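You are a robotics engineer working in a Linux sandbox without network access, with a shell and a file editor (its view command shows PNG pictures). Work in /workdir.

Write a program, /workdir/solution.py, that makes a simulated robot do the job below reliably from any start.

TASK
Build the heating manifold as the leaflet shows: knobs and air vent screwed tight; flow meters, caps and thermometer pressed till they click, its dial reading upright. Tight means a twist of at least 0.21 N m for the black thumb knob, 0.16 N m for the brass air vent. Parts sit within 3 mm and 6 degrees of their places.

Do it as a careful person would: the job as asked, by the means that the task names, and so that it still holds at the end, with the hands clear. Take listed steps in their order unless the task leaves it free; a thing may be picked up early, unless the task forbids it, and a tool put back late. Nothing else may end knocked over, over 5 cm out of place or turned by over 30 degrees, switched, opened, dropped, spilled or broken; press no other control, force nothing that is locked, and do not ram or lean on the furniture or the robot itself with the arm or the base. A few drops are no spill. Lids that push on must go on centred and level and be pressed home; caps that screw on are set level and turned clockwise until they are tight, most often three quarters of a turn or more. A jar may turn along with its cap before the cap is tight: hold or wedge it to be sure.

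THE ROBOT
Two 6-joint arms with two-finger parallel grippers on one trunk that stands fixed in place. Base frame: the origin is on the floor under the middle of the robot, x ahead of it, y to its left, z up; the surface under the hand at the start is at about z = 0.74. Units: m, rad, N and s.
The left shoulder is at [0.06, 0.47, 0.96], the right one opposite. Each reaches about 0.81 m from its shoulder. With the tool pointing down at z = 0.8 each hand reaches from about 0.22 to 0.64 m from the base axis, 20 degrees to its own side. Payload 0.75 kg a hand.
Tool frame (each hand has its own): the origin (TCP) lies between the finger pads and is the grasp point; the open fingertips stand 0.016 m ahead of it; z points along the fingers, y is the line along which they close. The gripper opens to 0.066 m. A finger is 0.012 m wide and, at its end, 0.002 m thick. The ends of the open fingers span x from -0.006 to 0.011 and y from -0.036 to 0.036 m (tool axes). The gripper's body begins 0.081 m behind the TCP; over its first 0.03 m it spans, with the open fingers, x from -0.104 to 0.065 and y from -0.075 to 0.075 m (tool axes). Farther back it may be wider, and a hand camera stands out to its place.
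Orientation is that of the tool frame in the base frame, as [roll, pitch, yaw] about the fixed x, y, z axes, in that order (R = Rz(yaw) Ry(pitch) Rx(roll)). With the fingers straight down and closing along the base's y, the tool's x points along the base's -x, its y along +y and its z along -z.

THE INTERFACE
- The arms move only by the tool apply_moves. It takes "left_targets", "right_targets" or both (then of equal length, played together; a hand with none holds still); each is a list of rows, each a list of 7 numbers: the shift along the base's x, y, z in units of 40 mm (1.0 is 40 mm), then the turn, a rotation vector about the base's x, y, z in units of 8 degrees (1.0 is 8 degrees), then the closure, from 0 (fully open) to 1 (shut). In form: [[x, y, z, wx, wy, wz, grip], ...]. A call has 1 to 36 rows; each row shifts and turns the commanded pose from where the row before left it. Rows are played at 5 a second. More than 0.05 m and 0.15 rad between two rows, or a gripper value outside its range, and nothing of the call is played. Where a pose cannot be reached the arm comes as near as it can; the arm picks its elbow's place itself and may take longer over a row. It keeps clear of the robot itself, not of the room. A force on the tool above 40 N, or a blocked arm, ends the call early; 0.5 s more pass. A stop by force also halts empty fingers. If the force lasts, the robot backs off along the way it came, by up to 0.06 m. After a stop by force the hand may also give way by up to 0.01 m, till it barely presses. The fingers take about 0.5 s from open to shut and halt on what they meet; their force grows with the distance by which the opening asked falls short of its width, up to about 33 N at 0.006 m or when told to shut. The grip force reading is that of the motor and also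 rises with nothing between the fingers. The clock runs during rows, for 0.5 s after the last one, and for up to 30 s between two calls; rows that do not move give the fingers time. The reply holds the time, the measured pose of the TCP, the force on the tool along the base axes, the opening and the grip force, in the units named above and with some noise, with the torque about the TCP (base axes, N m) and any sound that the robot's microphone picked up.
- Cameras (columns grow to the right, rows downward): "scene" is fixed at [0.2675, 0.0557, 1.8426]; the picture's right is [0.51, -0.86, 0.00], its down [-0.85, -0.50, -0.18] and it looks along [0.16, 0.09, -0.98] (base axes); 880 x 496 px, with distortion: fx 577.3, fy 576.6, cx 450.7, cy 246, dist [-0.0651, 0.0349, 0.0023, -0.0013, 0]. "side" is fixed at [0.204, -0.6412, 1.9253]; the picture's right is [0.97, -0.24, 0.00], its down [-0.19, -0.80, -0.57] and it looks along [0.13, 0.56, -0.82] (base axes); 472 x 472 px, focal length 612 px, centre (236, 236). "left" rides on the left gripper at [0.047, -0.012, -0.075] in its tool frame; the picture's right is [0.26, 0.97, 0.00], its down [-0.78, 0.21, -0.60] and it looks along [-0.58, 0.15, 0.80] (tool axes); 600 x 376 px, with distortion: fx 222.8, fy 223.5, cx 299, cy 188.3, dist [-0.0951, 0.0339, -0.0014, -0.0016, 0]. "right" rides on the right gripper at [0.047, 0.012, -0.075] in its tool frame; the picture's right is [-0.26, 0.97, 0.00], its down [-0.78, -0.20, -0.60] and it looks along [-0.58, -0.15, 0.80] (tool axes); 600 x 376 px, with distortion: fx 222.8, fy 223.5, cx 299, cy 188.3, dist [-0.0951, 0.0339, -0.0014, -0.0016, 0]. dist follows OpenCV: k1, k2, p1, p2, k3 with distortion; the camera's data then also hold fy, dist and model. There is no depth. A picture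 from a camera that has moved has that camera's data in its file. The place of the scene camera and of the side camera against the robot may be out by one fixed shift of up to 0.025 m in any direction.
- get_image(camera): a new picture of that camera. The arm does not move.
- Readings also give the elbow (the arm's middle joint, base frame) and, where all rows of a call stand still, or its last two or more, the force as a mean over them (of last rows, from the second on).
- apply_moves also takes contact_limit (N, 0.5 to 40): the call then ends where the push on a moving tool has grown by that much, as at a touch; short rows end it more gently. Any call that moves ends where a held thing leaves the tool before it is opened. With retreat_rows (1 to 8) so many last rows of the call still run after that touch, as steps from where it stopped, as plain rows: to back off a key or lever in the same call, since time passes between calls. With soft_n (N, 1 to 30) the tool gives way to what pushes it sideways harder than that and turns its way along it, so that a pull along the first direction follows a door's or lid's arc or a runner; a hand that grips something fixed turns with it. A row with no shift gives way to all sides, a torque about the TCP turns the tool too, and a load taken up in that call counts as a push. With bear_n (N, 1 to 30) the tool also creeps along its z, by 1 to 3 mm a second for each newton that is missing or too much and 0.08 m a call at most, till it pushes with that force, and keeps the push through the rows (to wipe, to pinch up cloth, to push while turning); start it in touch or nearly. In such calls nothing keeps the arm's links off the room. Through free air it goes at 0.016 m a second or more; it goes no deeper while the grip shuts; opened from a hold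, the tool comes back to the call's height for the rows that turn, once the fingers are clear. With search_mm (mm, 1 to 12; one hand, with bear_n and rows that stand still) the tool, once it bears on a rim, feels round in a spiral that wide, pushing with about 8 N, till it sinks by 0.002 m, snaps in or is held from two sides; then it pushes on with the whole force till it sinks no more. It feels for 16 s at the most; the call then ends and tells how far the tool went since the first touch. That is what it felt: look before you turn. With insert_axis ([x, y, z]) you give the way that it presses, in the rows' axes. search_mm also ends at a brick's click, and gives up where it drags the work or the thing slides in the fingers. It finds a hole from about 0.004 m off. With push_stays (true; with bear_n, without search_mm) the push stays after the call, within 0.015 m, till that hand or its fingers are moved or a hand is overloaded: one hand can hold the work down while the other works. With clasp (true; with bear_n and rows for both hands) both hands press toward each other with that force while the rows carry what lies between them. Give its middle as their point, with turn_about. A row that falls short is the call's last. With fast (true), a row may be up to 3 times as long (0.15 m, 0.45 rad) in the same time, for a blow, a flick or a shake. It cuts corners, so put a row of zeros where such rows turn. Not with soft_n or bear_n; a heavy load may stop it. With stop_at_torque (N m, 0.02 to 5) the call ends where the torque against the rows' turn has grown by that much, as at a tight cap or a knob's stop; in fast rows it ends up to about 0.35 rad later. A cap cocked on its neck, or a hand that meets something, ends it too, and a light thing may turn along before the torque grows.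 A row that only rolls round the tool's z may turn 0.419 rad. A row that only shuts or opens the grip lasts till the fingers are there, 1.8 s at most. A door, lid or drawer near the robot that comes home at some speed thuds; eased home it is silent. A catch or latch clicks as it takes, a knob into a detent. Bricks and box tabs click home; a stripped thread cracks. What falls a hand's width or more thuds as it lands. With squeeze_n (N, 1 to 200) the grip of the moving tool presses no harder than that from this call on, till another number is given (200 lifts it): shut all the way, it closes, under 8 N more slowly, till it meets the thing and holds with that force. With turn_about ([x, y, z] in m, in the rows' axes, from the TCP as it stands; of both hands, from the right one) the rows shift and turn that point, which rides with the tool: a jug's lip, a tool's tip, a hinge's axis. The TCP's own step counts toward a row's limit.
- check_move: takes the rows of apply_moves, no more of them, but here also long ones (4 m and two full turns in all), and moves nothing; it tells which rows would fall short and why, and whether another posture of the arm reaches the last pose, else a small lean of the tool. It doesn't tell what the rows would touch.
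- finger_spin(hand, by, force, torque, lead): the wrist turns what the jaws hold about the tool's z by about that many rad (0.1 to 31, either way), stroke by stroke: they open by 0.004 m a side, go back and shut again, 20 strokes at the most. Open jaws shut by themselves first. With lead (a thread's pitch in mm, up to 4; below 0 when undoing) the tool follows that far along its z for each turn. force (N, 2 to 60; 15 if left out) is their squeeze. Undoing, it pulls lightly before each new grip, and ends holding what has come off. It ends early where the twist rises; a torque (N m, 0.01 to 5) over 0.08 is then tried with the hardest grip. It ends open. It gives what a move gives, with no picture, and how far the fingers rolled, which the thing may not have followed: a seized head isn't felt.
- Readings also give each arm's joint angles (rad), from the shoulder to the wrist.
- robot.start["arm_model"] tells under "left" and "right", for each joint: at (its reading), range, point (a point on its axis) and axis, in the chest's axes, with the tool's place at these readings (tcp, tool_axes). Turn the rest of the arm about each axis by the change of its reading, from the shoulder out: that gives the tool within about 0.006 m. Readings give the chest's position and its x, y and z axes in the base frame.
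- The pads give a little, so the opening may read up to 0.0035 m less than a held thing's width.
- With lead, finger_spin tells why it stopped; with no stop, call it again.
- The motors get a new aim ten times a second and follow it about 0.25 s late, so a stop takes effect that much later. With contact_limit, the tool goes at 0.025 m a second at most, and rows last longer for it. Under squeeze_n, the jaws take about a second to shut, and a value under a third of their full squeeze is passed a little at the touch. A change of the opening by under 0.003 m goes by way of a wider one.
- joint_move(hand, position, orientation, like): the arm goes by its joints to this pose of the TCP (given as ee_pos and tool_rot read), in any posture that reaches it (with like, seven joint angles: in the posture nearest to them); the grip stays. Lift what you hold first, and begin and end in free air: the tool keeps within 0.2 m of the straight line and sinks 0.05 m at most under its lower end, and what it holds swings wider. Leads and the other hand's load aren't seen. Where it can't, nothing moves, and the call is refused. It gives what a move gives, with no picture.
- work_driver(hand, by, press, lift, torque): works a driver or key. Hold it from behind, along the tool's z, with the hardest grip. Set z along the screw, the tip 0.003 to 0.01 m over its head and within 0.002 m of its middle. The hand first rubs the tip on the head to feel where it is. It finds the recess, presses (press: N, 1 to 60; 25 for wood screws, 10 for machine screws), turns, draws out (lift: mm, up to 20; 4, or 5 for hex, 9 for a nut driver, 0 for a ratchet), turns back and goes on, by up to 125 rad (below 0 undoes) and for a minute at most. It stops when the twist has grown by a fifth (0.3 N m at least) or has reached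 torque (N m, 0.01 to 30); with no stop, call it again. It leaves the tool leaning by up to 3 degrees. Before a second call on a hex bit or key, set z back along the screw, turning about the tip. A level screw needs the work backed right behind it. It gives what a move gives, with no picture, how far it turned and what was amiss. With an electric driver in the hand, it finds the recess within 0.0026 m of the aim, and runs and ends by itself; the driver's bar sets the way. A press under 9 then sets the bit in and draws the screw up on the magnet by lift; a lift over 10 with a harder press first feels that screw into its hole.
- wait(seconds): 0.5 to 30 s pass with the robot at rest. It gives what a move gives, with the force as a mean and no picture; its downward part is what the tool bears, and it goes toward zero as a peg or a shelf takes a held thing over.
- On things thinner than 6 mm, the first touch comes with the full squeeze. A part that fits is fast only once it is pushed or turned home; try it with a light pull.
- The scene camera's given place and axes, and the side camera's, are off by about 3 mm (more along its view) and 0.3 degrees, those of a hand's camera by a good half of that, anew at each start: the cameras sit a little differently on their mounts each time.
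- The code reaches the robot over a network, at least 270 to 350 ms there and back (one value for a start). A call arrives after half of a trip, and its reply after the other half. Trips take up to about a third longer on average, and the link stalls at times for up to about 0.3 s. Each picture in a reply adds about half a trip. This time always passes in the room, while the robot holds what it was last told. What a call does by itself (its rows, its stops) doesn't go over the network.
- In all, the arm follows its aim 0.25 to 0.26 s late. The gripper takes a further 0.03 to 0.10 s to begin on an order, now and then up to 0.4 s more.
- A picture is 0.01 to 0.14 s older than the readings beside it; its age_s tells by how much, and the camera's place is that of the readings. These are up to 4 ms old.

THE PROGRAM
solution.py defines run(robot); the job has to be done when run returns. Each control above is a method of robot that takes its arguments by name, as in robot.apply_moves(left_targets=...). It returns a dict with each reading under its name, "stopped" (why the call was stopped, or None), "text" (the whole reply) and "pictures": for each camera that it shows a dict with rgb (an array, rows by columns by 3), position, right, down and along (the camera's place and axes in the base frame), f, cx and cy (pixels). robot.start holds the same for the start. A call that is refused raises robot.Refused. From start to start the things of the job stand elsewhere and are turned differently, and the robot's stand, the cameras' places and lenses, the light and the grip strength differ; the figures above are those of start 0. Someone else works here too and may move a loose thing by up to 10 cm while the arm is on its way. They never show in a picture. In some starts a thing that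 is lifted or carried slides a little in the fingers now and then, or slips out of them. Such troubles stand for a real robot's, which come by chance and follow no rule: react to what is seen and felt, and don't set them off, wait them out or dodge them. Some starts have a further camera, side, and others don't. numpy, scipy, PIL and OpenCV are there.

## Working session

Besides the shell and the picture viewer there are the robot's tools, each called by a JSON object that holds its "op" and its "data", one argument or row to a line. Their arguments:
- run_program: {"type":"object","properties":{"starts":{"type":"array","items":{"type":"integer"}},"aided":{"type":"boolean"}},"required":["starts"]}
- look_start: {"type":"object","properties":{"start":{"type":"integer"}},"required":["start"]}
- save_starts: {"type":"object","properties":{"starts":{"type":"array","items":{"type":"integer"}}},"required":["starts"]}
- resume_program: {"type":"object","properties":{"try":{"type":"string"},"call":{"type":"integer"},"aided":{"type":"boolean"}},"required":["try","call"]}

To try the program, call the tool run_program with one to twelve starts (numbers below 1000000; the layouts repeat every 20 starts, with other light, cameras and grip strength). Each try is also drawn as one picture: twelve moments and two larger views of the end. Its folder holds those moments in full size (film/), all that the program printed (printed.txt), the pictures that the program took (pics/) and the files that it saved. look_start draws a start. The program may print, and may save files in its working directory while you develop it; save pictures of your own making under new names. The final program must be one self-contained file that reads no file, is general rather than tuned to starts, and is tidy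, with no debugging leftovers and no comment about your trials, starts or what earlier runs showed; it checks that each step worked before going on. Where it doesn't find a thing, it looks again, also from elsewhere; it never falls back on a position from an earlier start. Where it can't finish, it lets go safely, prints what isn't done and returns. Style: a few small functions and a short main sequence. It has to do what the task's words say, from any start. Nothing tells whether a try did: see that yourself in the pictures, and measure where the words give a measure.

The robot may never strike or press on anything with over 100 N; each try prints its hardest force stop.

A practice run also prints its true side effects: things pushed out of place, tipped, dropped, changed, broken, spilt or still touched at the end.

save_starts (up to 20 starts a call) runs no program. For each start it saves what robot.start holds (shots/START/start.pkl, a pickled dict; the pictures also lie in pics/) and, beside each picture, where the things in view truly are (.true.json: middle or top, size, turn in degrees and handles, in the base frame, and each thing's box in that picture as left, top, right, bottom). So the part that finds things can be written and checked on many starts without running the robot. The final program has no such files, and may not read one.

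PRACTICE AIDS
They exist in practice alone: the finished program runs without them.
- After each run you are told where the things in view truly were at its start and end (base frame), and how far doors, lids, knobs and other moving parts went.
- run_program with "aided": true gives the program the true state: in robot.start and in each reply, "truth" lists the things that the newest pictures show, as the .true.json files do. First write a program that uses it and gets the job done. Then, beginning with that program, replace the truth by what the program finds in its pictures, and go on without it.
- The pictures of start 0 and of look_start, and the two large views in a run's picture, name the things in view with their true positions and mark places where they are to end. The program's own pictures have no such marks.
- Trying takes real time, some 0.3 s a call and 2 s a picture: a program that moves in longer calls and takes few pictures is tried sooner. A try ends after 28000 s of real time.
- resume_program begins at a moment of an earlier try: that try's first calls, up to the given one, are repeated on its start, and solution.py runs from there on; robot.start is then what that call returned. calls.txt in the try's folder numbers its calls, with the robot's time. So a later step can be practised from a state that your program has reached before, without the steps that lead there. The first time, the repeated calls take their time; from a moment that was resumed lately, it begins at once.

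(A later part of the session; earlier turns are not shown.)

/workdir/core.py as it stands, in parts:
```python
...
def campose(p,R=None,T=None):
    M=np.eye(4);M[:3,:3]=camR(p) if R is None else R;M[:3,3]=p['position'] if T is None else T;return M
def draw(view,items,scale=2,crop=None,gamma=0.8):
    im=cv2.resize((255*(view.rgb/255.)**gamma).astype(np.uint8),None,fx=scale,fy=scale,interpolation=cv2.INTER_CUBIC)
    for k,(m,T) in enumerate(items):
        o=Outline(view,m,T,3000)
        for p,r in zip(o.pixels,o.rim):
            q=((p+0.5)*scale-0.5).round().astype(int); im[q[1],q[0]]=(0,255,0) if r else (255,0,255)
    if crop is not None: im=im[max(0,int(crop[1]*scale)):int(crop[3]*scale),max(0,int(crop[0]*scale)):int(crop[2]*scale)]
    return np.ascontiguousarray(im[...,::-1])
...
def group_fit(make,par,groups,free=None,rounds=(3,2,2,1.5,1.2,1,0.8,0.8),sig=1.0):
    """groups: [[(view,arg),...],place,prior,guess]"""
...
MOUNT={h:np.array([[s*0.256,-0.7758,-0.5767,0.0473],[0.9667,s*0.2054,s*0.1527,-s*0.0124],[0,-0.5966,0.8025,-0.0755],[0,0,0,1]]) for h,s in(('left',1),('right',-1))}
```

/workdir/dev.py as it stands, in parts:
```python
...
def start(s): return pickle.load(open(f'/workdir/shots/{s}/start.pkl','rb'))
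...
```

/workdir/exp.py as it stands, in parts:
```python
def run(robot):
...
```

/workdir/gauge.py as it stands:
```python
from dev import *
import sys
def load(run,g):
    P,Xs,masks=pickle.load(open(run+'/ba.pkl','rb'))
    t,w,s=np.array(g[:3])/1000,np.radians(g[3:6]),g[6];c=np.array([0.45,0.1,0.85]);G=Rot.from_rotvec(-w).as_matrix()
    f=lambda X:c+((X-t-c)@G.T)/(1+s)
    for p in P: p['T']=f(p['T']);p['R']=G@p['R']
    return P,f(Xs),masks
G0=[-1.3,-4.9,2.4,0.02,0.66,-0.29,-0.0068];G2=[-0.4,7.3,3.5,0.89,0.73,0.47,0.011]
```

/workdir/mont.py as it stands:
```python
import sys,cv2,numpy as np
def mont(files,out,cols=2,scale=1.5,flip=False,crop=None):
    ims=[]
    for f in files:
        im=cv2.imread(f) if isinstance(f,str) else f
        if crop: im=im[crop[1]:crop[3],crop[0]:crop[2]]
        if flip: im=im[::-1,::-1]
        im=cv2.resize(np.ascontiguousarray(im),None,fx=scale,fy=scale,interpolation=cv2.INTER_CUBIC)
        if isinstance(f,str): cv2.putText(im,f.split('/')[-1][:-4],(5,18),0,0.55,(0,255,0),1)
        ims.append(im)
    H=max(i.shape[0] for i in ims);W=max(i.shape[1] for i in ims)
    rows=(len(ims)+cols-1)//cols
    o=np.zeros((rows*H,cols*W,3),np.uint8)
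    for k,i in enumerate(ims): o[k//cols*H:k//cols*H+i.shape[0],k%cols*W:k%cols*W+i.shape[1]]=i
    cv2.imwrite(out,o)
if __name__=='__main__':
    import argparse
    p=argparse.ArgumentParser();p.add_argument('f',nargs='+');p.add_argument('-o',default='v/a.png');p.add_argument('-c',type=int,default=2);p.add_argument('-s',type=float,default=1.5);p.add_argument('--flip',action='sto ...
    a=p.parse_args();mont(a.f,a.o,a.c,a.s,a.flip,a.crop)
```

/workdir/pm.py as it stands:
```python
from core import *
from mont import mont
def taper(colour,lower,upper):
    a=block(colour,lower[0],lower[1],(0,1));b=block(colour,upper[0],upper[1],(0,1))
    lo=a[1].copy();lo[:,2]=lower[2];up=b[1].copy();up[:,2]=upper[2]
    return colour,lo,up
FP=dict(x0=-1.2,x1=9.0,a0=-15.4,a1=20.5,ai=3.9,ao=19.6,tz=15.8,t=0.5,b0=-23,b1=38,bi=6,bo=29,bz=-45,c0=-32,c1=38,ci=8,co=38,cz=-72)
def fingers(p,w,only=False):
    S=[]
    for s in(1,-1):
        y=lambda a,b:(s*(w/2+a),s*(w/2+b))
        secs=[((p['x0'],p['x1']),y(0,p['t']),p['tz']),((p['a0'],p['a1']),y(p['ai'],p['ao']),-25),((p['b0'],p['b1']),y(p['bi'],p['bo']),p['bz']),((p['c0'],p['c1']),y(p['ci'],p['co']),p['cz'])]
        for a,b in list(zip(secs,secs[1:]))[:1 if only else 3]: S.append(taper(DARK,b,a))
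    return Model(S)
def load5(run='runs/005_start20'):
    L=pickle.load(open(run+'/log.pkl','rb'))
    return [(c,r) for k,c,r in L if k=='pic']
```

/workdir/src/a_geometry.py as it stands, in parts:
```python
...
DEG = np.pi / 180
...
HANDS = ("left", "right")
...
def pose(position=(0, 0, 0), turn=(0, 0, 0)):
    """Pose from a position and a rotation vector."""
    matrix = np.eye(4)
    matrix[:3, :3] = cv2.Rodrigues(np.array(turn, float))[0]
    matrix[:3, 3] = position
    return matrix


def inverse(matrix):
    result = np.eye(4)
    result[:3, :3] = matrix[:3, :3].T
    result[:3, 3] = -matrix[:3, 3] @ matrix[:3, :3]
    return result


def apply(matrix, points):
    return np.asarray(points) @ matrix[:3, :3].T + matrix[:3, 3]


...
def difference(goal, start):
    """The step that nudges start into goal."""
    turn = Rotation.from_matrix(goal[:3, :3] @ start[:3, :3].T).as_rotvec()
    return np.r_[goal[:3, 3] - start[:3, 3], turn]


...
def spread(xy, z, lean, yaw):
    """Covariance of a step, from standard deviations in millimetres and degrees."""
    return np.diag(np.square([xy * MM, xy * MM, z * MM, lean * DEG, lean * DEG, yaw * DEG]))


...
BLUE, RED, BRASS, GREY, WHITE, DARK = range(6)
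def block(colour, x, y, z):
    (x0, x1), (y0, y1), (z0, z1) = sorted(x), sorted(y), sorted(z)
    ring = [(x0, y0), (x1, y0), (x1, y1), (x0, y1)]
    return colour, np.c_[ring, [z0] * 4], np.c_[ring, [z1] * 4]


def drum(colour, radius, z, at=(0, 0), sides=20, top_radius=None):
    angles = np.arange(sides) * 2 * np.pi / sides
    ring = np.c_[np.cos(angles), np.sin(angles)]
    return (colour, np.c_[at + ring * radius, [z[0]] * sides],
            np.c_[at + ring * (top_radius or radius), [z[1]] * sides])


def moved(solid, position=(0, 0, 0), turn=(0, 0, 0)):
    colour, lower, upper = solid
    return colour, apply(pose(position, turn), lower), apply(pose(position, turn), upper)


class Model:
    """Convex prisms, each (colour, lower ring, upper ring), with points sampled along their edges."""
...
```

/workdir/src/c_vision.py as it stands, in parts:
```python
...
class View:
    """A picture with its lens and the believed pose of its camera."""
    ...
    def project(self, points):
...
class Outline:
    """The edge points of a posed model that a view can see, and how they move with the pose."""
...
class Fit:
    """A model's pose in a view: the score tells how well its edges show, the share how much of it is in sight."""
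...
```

View /workdir/v/a.png

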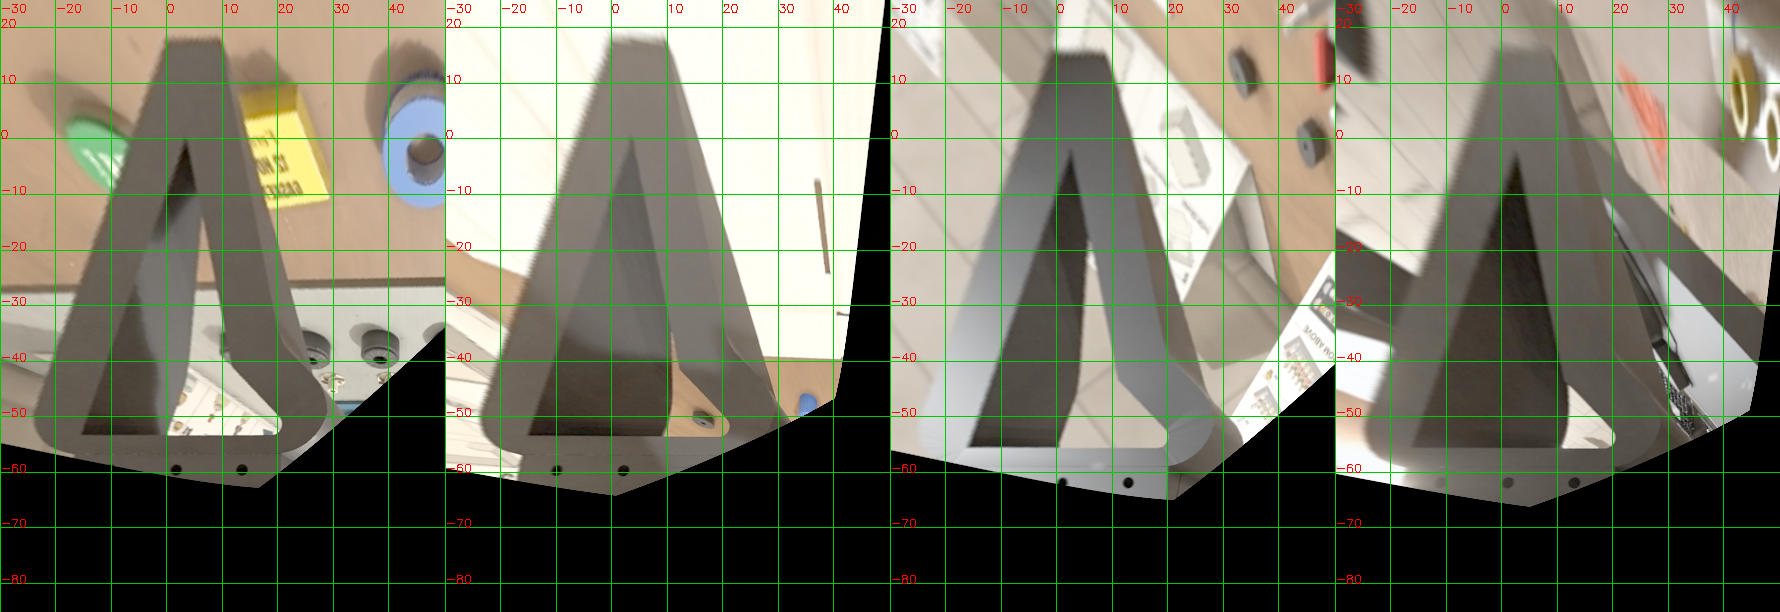

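```bash
cd /workdir && cat >> pm.py <<'E'
FP=dict(x0=-1.0,x1=8.8,ka=0.34,kb=0.25,k=0.096,t=0.6,ko=0.30,hx=2.8,hz=-2.0,ha=-16,hb=11.5,kz=-43,bz=-55,kx=20,kx2=28,kx3=24,tz=16,ki=0.0)
def fingers(p,w,only=False):
    S=[]
    for s in(1,-1):
        def sec(x,z): d=p['tz']-z; return x,(s*(w/2+p['ki']+p['k']*d),s*(w/2+p['t']+p['ko']*d)),z
        A=lambda z:p['x0']-p['ka']*(p['tz']-z);B=lambda z:p['x1']+p['kb']*(p['tz']-z)
        hz,kz,bz=p['hz'],p['kz'],p['bz']
        S+=[taper(DARK,sec((A(hz),B(hz)),hz),sec((p['x0'],p['x1']),p['tz'])),
            taper(DARK,sec((A(bz),p['ha']),bz),sec((A(hz),p['hx']),hz)),
            taper(DARK,sec((p['hb'],B(kz)),kz),sec((p['hx'],B(hz)),hz)),
            taper(DARK,sec((p['kx'],p['kx2']),bz),sec((p['hb'],p['kx3']),kz)),
            taper(DARK,sec((-25,26),-66),sec((A(bz),p['kx2']),bz))]
    return Model(S)
E
sed -i 's/q=((p+0.5)\*scale-0.5).round().astype(int); im\[q\[1\],q\[0\]\]=(0,255,0) if r else (255,0,255)/q=((p+0.5)*scale-0.5).round().astype(int); im[q[1]:q[1]+dot,q[0]:q[0]+dot]=(0,255,0) if r else (255,0,255)/; s/def draw(view,items,scale=2,crop=None,gamma=0.8)/def draw(view,items,scale=2,crop=None,gamma=0.8,dot=2)/' core.py
cat > /tmp/a.py <<'E'
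from pm import *
P=load5();ims=[];G=[]
for idx in [(0,1,2,3),(53,54,55,56)]:
    vs=[]
    for i in idx:
        c,r=P[i];vs.append((View(r['pictures'][c],MOUNT[c]),round(r['last'][c+'_gripper_width']*1000,1)))
    G.append([vs,None])
for s in range(20):
    st=start(s)
    for c in HANDS: G.append([[(View(st['pictures'][c],MOUNT[c]),66.0)],None])
par=FP
for it in range(2):
  GG=[]
  for vs,_ in G:
    f=Fit(vs[0][0],fingers(par,vs[0][1]),np.eye(4),spread(1.7,1.7,.2,.2));GG.append([vs,f.place,spread(1.7,1.7,.2,.2),np.eye(4)]);vs[0][0].slopes={}
  par=group_fit(fingers,par,GG,free=[k for k in par if k not in('tz',)])
  D=np.array([difference(g[1],np.eye(4)) for g in GG]);D[:,:3]*=1000;D[:,3:]/=DEG
  print(D.mean(0).round(2),D.std(0).round(2))
print({k:round(float(v),3) for k,v in par.items()})
for g,j in [(GG[0],0),(GG[0],2),(GG[1],0),(GG[1],2),(GG[4],0),(GG[9],0)]:
    v,w=g[0][j];ims.append(draw(v,[(fingers(par,w),g[1])],1.5,gamma=0.6))
mont(ims,'v/a.png',2,1)
E
time python3 - < /tmp/a.py
```

```text
x0=-0.80(0.08), x1=8.71(0.07), ka=0.34(0.00), kb=0.25(0.00), k=0.10(0.00), t=3.22(0.05), ko=0.28(0.00), hx=3.04(0.07), hz=-1.63(0.07), ha=-16.34(0.07), hb=11.30(0.06), kz=-42.54(0.03), bz=-55.29(0.02), kx=21.68(0.06), kx2=28.03(0.07), kx3=24.57(0.06), ki=-0.07(0.02)
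[-0.51 -0.15 -0.37  0.06  0.25  0.03] [1.53 1.14 1.66 0.21 0.14 0.37]
x0=-0.73(0.08), x1=8.88(0.07), ka=0.35(0.00), kb=0.23(0.00), k=0.10(0.00), t=3.19(0.05), ko=0.28(0.00), hx=3.03(0.07), hz=-1.23(0.07), ha=-16.52(0.07), hb=11.18(0.06), kz=-42.83(0.02), bz=-55.42(0.02), kx=22.94(0.07), kx2=27.31(0.07), kx3=25.20(0.06), ki=-0.08(0.02)
[-0.51 -0.12 -0.45  0.04  0.17  0.05] [1.57 1.13 1.7  0.13 0.11 0.16]
{'x0': -0.728, 'x1': 8.881, 'ka': 0.353, 'kb': 0.234, 'k': 0.102, 't': 3.195, 'ko': 0.28, 'hx': 3.03, 'hz': -1.228, 'ha': -16.519, 'hb': 11.184, 'kz': -42.828, 'bz': -55.422, 'kx': 22.944, 'kx2': 27.307, 'kx3': 25.2, 'tz': 16.0, 'ki': -0.076}
real	0m53.718s
user	0m59.952s
sys	0m1.551s
```

View /workdir/v/a.png

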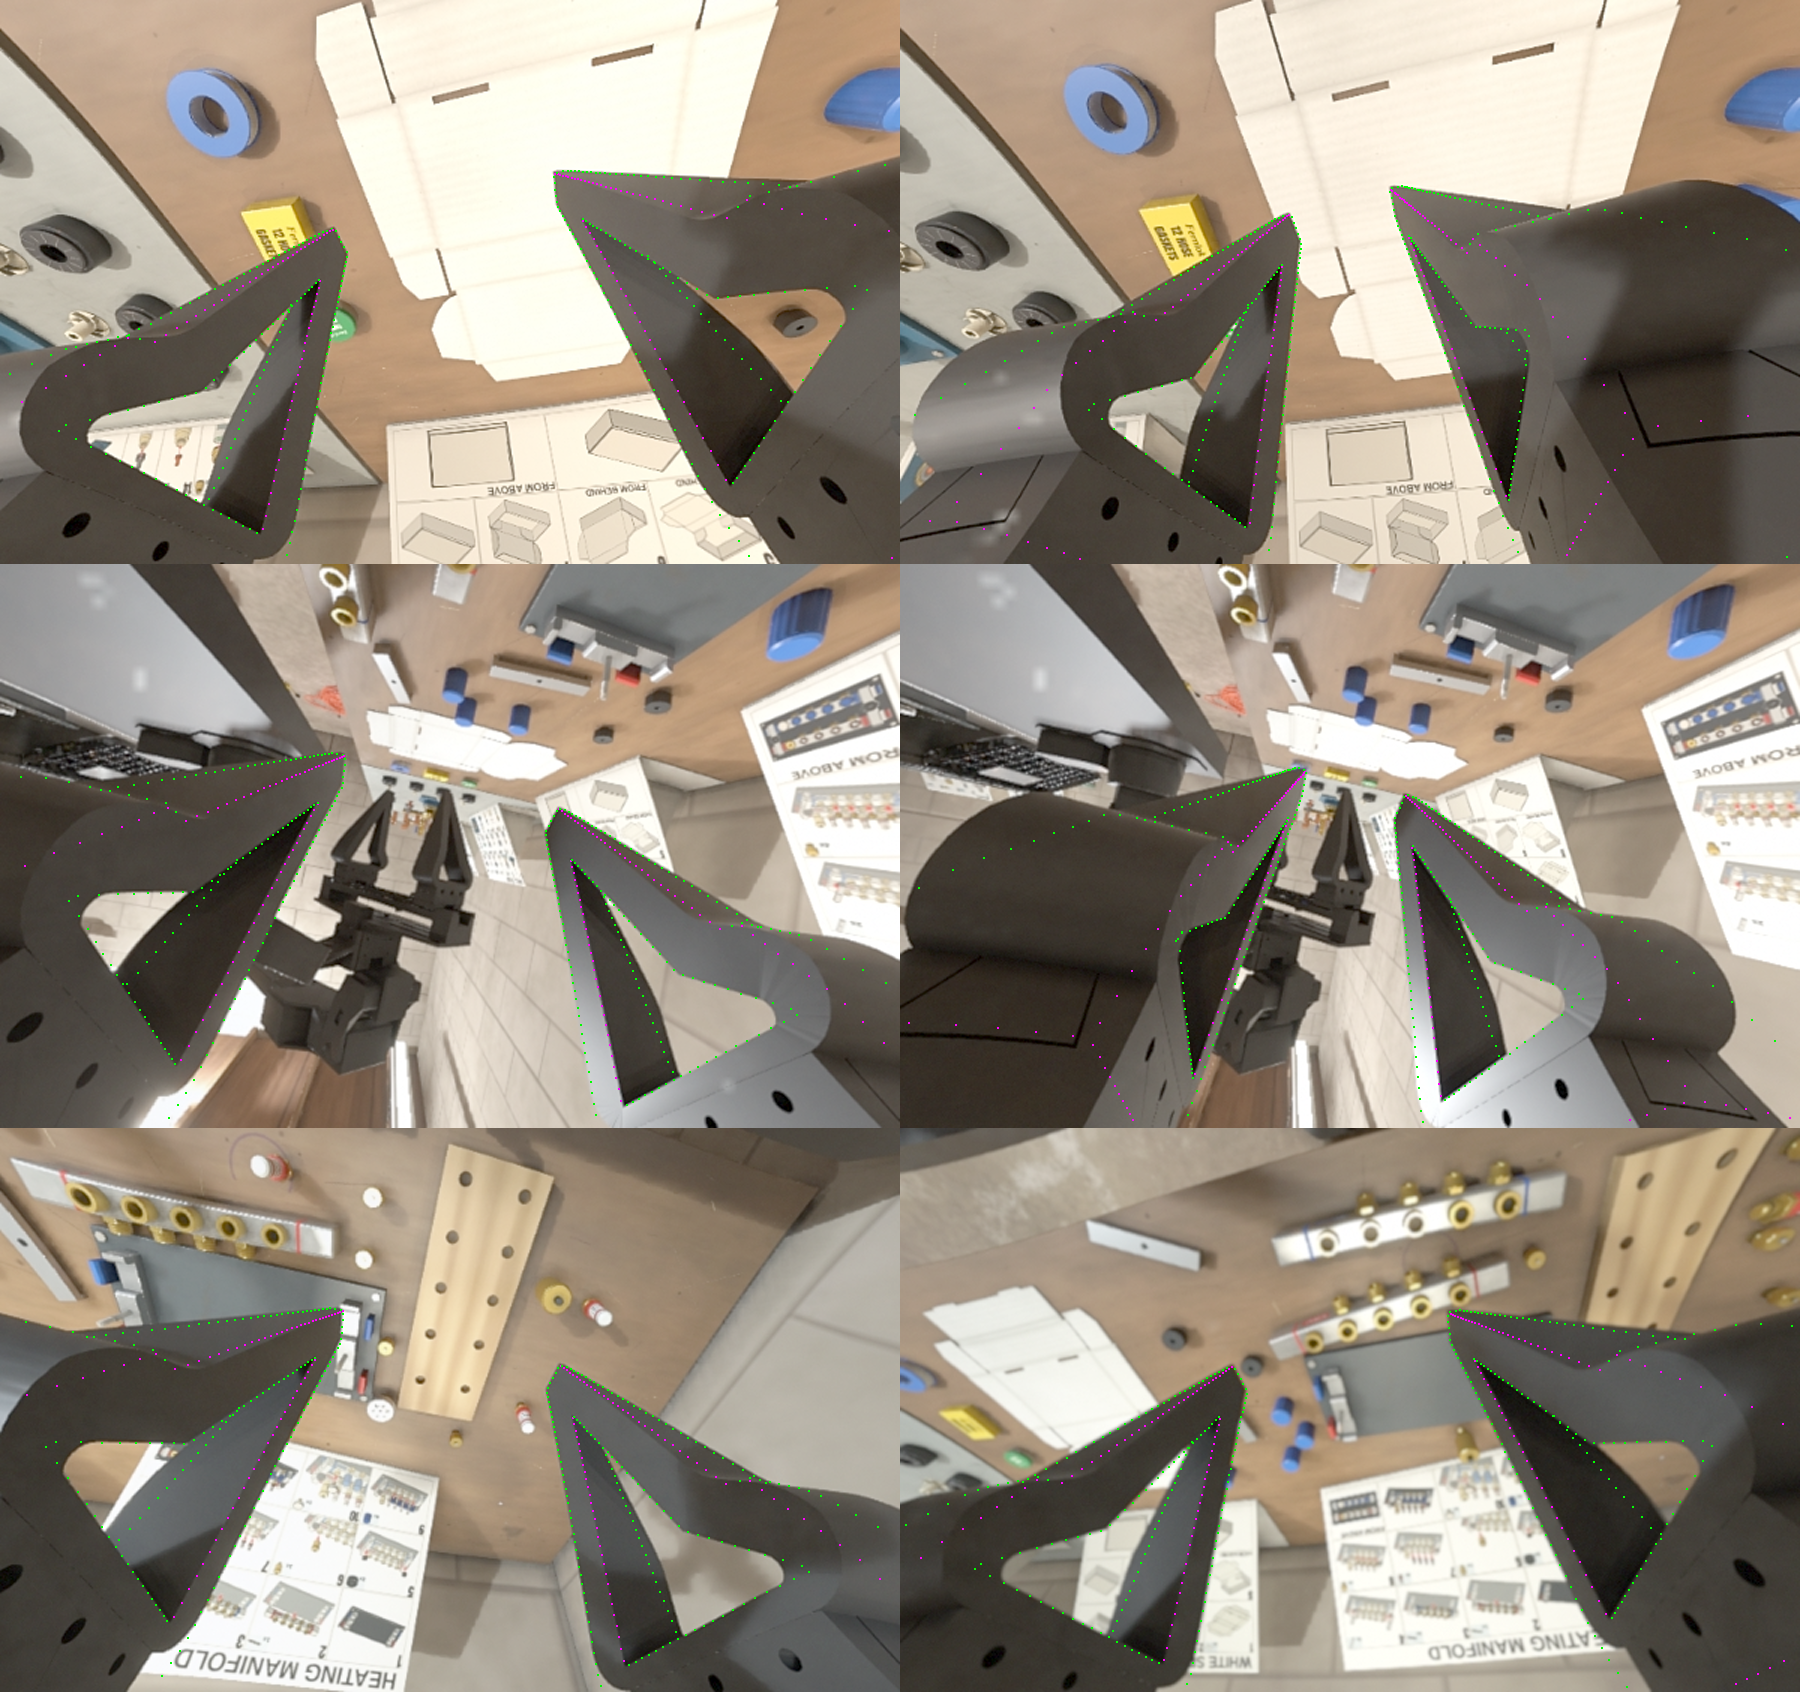

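```bash
cd /workdir && cat >> pm.py <<'E'
FP={'x0': -0.728, 'x1': 8.881, 'ka': 0.353, 'kb': 0.234, 'k': 0.102, 't': 2.5, 'ko': 0.29, 'hx': 3.03, 'hz': -1.228, 'ha': -16.519, 'hb': 11.184, 'kz': -42.828, 'bz': -55.422, 'kx': 22.944, 'kx2': 27.307, 'kx3': 25.2, 'tz': 16.0, 'ki': -0.076}
import functools
@functools.lru_cache(None)
def occl(w):
    S=list(fingers(FP,w).solids)
    for s in(1,-1): S+=[taper(DARK,((-27,30),(s*(w/2+8),s*(w/2+36)),-70),((-22,30.5),(s*(w/2+6),s*(w/2+30)),-46))]
    return Model(S,50)
def handview(p,c,w,cam=None):
    cam=campose(p) if cam is None else cam
    v=View(p,cam)
    f=Fit(View(p,MOUNT[c]),fingers(FP,w),np.eye(4),spread(1.7,1.7,.15,.15)) if (c,'x') not in CACHE else CACHE[c,'x']
    CACHE[c,'x']=f
    v.occluders=[(occl(round(w)),cam@inverse(MOUNT[c])@f.place)];return v
CACHE={}
PP=dict(px=78,py=156,pz=6,bx=70,by=146,br=4.6,bz=9,sx=36,sw=13,sy0=141,sy1=147,sz=24,dy=118,dw=10,dx=58,dz=18,cx=19,ox=52,oz=30,ch=3,cz=27,sr=3,st=70)
def plate(p,arg=None):
    S=[block(DARK,(-p['px'],p['px']),(-p['py'],p['py']),(0,p['pz']))]
    for s in(1,-1):
        y=(s*(p['dy']-p['dw']),s*(p['dy']+p['dw']))
        S+=[block(GREY,(-p['dx'],p['dx']),y,(p['pz'],p['dz'])),block(GREY,(-p['cx'],p['cx']),y,(p['dz'],p['cz'])),
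            taper(GREY,((-p['cx'],p['cx']),y,p['cz']),((-p['cx']+p['ch'],p['cx']-p['ch']),y,p['oz'])),drum(GREY,p['sr'],(p['oz'],p['st']),(0,s*p['dy']),12)]
        for t,col in((1,RED),(-1,BLUE)):
            S+=[drum(GREY,p['br'],(p['pz'],p['bz']),(t*p['bx'],s*p['by']),12),block(col,(t*(p['sx']-p['sw']),t*(p['sx']+p['sw'])),(s*p['sy0'],s*p['sy1']),(p['pz'],p['sz'])),
                block(GREY,(t*p['ox'],t*p['dx']),y,(p['dz'],p['cz'])),taper(GREY,((t*p['ox'],t*p['dx']),y,p['cz']),((t*(p['ox']+p['ch']),t*p['dx']),y,p['oz']))]
    return Model(S)
E
cat > /tmp/a.py <<'E'
from pm import *
import gauge
P,Xs,masks=gauge.load('runs/004_start0',gauge.G0)
print(P[0].keys())
vs=[]
m=plate(PP);T=pose((0.527,0.10,0.74))
for i,p in enumerate(P):
    if p['n']<30: continue
    v=handview(p,p['cam'],66,campose(p,p['R'],p['T']))
    o=Outline(v,m,T)
    if len(o.index)>100: vs.append((v,i,len(o.index),np.linalg.norm(p['T']-T[:3,3])))
print([(i,n,round(d,2)) for v,i,n,d in vs])
mont([draw(v,[(m,T)],1.5) for v,*_ in sorted(vs,key=lambda a:a[3])[:6]],'v/a.png',2,1)
E
time python3 - < /tmp/a.py
```

```text
dict_keys(['position', 'right', 'down', 'along', 'f', 'cx', 'cy', 'fy', 'dist', 'model', 'age_s', 'rgb', 'cam', 'last', 'R', 'T', 'n'])
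[(0, 647, np.float64(0.31)), (1, 456, np.float64(0.27)), (2, 675, np.float64(0.28)), (3, 872, np.float64(0.28)), (7, 425, np.float64(0.26)), (8, 487, np.float64(0.34)), (9, 860, np.float64(0.4)), (10, 886, np.float64(0.41)), (15, 148, np.float64(0.22)), (16, 556, np.float64(0.27)), (19, 425, np.float64(0.35)), (27, 503, np.float64(0.36)), (28, 341, np.float64(0.27)), (29, 735, np.float64(0.28)), (30, 847, np.float64(0.28)), (32, 620, np.float64(0.34)), (33, 410, np.float64(0.24)), (34, 102, np.float64(0.22)), (35, 605, np.float64(0.25)), (40, 806, np.float64(0.48))]
real	0m1.096s
user	0m1.554s
sys	0m0.231s
```

View /workdir/v/a.png

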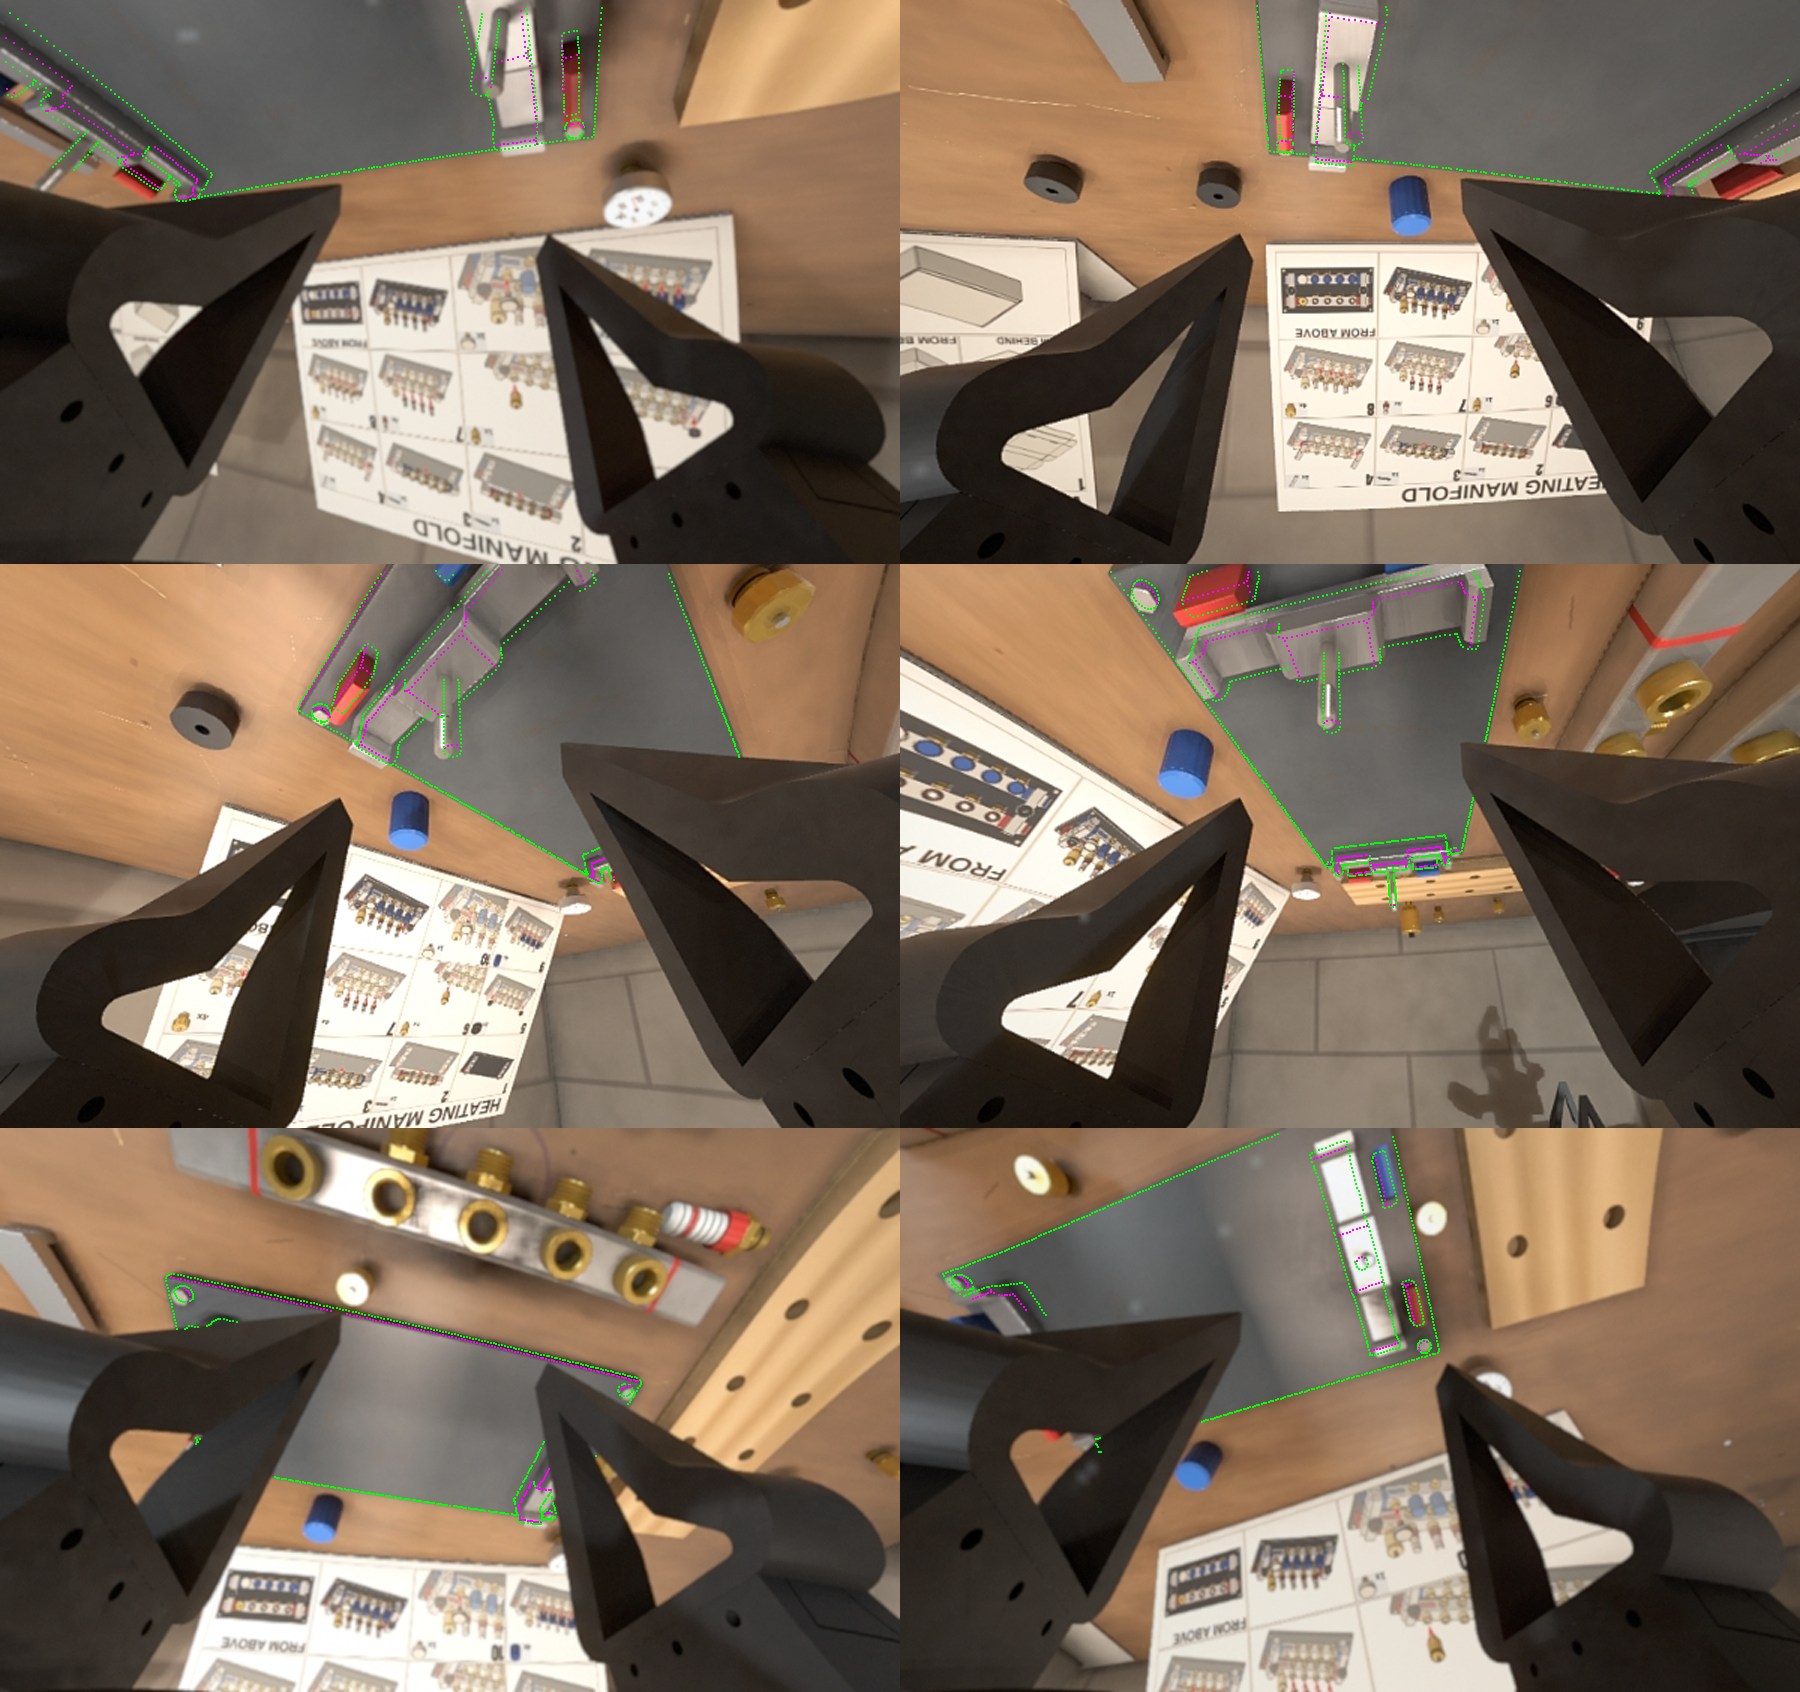

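```bash
cd /workdir && cat > /tmp/a.py <<'E'
from pm import *
import gauge
P,Xs,masks=gauge.load('runs/004_start0',gauge.G0)
vs=[]
par=dict(PP,pz=7,bz=9,dz=20,cz=32,oz=35,sz=30,dy=120,st=74,dx=59,cx=20,sy1=146)
m=plate(par);T=pose((0.527,0.10,0.74))
for i,p in enumerate(P):
    if p['n']<30: continue
    v=handview(p,p['cam'],66,campose(p,p['R'],p['T']))
    o=Outline(v,m,T)
    if len(o.index)>100: vs.append((v,i,len(o.index),np.linalg.norm(p['T']-T[:3,3])))
G=[[[(v[0],None) for v in vs],T,spread(3,2,1,2),T]]
par=group_fit(plate,par,G,rounds=(4,3,3,2,2,2,1.5,1.2,1,1,.8),sig=2)
print(difference(G[0][1],T))
print({k:round(float(v),2) for k,v in par.items()})
m=plate(par);T=G[0][1]
mont([draw(v,[(m,T)],1.5) for v,*_ in sorted(vs,key=lambda a:a[3])[:6]],'v/a.png',2,1,crop=(0,0,900,330))
E
time python3 - < /tmp/a.py
```

```text
px=77.64(0.04), py=155.56(0.04), pz=11.10(0.15), bx=68.89(0.08), by=145.79(0.07), br=4.41(0.06), bz=14.98(0.20), sx=37.02(0.06), sw=11.55(0.06), sy0=140.83(0.05), sy1=147.73(0.05), sz=35.17(0.18), dy=121.86(0.02), dw=10.01(0.03), dx=59.86(0.06), dz=23.05(0.16), cx=21.39(0.11), ox=52.96(0.12), oz=35.49(0.15), ch=1.51(0.13), cz=30.81(0.78), sr=2.88(0.04), st=74.61(0.22)
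[-0.00073407  0.00011166 -0.00130121  0.0023131   0.00882076  0.0039446 ]
{'px': 77.64, 'py': 155.56, 'pz': 11.1, 'bx': 68.89, 'by': 145.79, 'br': 4.41, 'bz': 14.98, 'sx': 37.02, 'sw': 11.55, 'sy0': 140.83, 'sy1': 147.73, 'sz': 35.17, 'dy': 121.86, 'dw': 10.01, 'dx': 59.86, 'dz': 23.05, 'cx': 21.39, 'ox': 52.96, 'oz': 35.49, 'ch': 1.51, 'cz': 30.81, 'sr': 2.88, 'st': 74.61}
real	0m16.857s
user	0m32.959s
sys	0m0.259s
```

View /workdir/v/a.png

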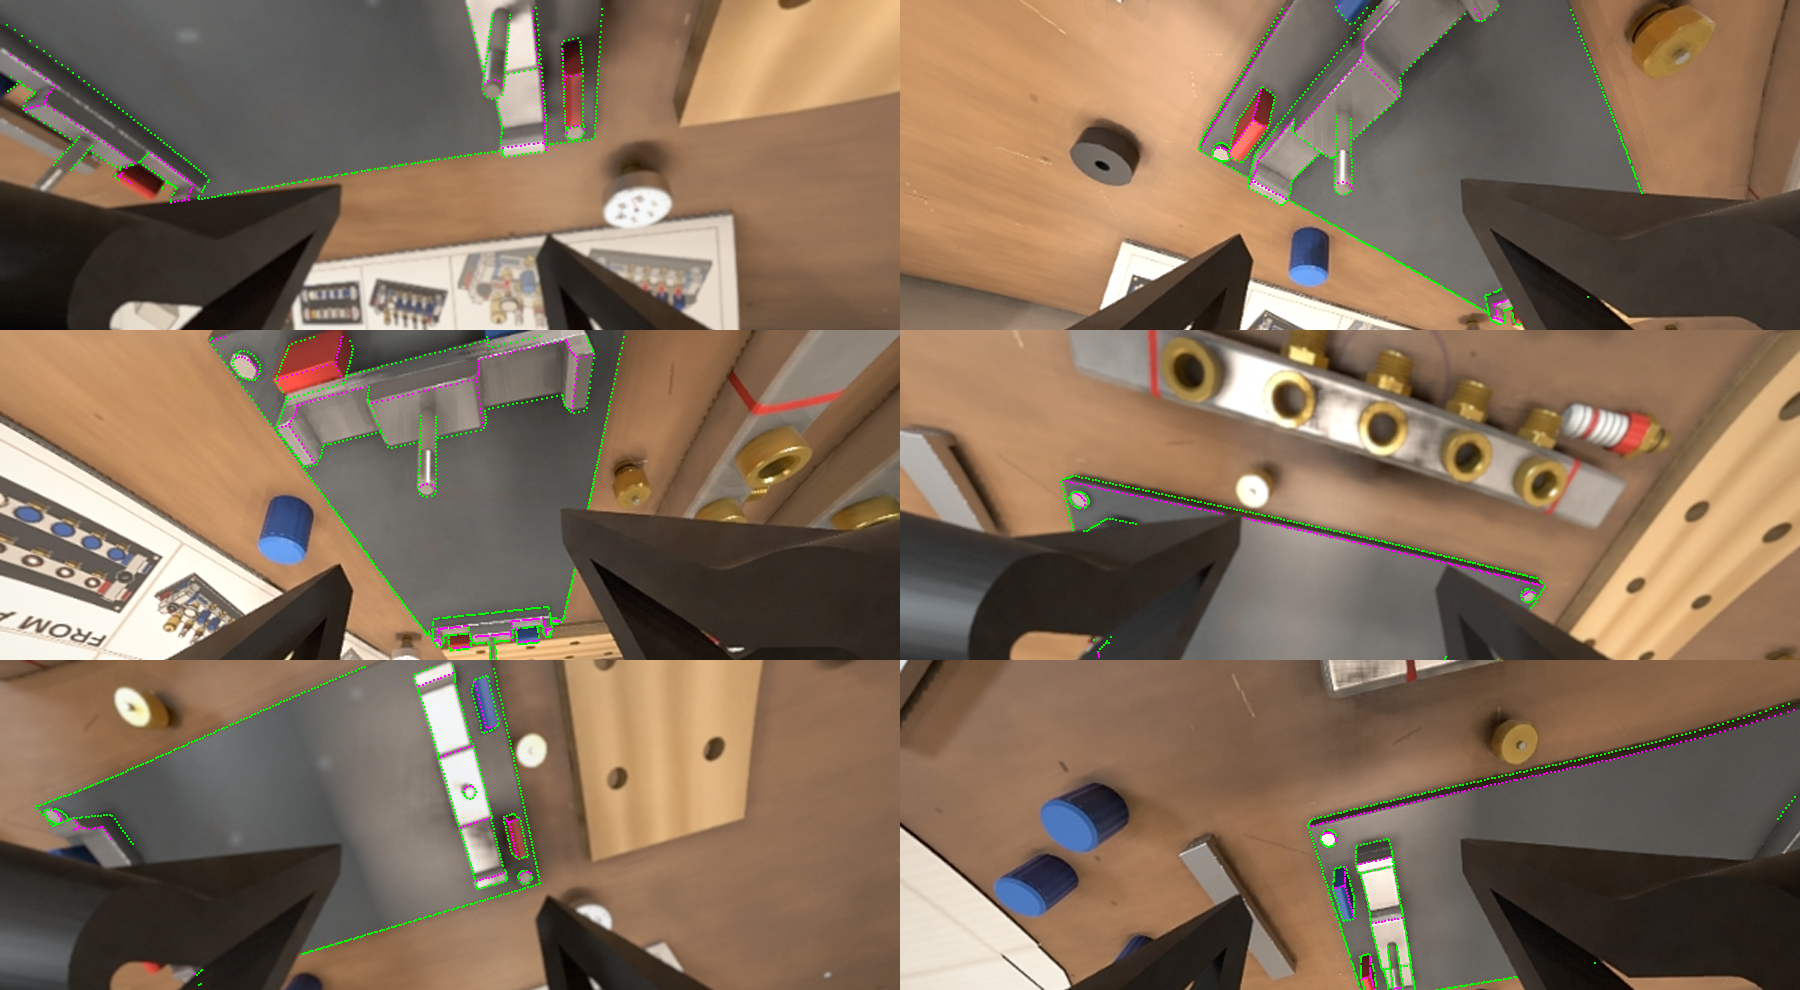

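```bash
cd /workdir && cat >> pm.py <<'E'
PP={'px': 77.64, 'py': 155.56, 'pz': 10.5, 'bx': 68.89, 'by': 145.79, 'br': 4.41, 'bz': 14, 'sx': 37.02, 'sw': 11.55, 'sy0': 140.83, 'sy1': 147.73, 'sz': 34.5, 'dy': 121.86, 'dw': 10.01, 'dx': 59.86, 'dz': 22.5, 'cx': 21.39, 'ox': 52.96, 'oz': 35, 'ch': 2.5, 'cz': 30.81, 'sr': 2.88, 'st': 74}
BP=dict(L=140,W=15,H=32,c=3,cr=11,cz=44,br=6.5,p0=-84,pitch=42,band=100,bw=2,band2=100,nz=16,hr=10,hx=21,nr=8,nx=30)
def beam(col,w,h,c,y,g=0):
    ring=np.array([(-w+c,0),(w-c,0),(w,c),(w,h-c),(w-c,h),(-w+c,h),(-w,h-c),(-w,c)],float)
    ring=ring+g*np.sign(ring-(0,h/2))
    y=sorted(y)
    return col,np.c_[ring[:,0],[y[1]]*8,ring[:,1]],np.c_[ring[:,0],[y[0]]*8,ring[:,1]]
def bar(p,col=RED):
    S=[beam(GREY,p['W'],p['H'],p['c'],(-p['L'],p['L']))]
    for b in(p['band'],-p['band2']): S.append(beam(col,p['W'],p['H'],p['c'],(b-p['bw'],b+p['bw']),0.15))
    for k in range(5):
        y=p['p0']+k*p['pitch']
        S+=[drum(BRASS,p['cr'],(p['H'],p['cz']),(0,y)),drum(DARK,p['br'],(p['cz'],p['cz']+0.1),(0,y))]
        if k: S+=[moved(drum(BRASS,r,z,sides=12),(0,y,p['nz']),(0,-np.pi/2,0)) for r,z in((p['hr'],(p['W'],p['hx'])),(p['nr'],(p['hx'],p['nx'])))]
    return Model(S)
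def views4(run='runs/004_start0'):
    import gauge
    P,Xs,masks=gauge.load(run,gauge.G0 if run[-1]=='0' else gauge.G2);CACHE.clear()
    return [handview(p,p['cam'],66,campose(p,p['R'],p['T'])) for p in P if p['n']>=30]
def around(v,m,T,size=150,out=440,dot=1):
    c=v.project(apply(T,(m.low+m.high)/2));px=v.project(apply(T,m.corners));size=int(max(30,np.ptp(px,axis=0).max()*1.25)) if size is None else size
    x0=int(np.clip(c[0]-size/2,0,max(0,v.size[0]-size)));y0=int(np.clip(c[1]-size/2,0,max(0,v.size[1]-size)))
    return draw(v,[(m,T)],out/size,(x0,y0,x0+size,y0+size),dot=dot)
E
cat > /tmp/a.py <<'E'
from pm import *
V=views4();G=[]
for col,T in((RED,pose((0.3815,0.113,0.74),(0,0,-2*DEG))),(BLUE,pose((0.2975,0.049,0.74),(0,0,4*DEG)))):
    m=bar(BP,col);vs=sorted([v for v in V if len(Outline(v,m,T).index)>300],key=lambda v:np.linalg.norm(v.camera[:3,3]-T[:3,3]))
    G.append([[(v,col) for v in vs],T,spread(3,2,1,2),T]);print(len(vs))
par=group_fit(bar,BP,G,rounds=(4,3,3,2,2,2,1.5,1.2,1,1,.8),sig=2)
for g in G:print(difference(g[1],g[3]))
print({k:round(float(v),2) for k,v in par.items()})
mont([draw(v,[(bar(par,c),g[1])],1.5) for g in G for v,c in g[0][:3]],'v/a.png',2,1,crop=(0,0,900,330))
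E
time python3 - < /tmp/a.py
```

```text
12
2
L=137.25(0.10), W=15.06(0.03), H=30.78(0.37), c=3.79(0.18), cr=10.62(0.03), cz=43.58(0.34), br=5.87(0.04), p0=-83.54(0.12), pitch=41.91(0.03), band=104.12(0.14), bw=1.35(0.08), band2=103.32(0.16), nz=15.19(0.36), hr=10.93(0.12), hx=20.94(0.09), nr=8.06(0.09), nx=29.12(0.08)
[ 0.00026853  0.00011356 -0.00173074  0.00698111  0.00796723  0.00452419]
[ 6.70323110e-04 -2.71640064e-04 -1.44078294e-03 -1.94171649e-03
  2.25543878e-05 -1.14024539e-02]
{'L': 137.25, 'W': 15.06, 'H': 30.78, 'c': 3.79, 'cr': 10.62, 'cz': 43.58, 'br': 5.87, 'p0': -83.54, 'pitch': 41.91, 'band': 104.12, 'bw': 1.35, 'band2': 103.32, 'nz': 15.19, 'hr': 10.93, 'hx': 20.94, 'nr': 8.06, 'nx': 29.12}
real	0m24.189s
user	0m47.468s
sys	0m0.234s
```

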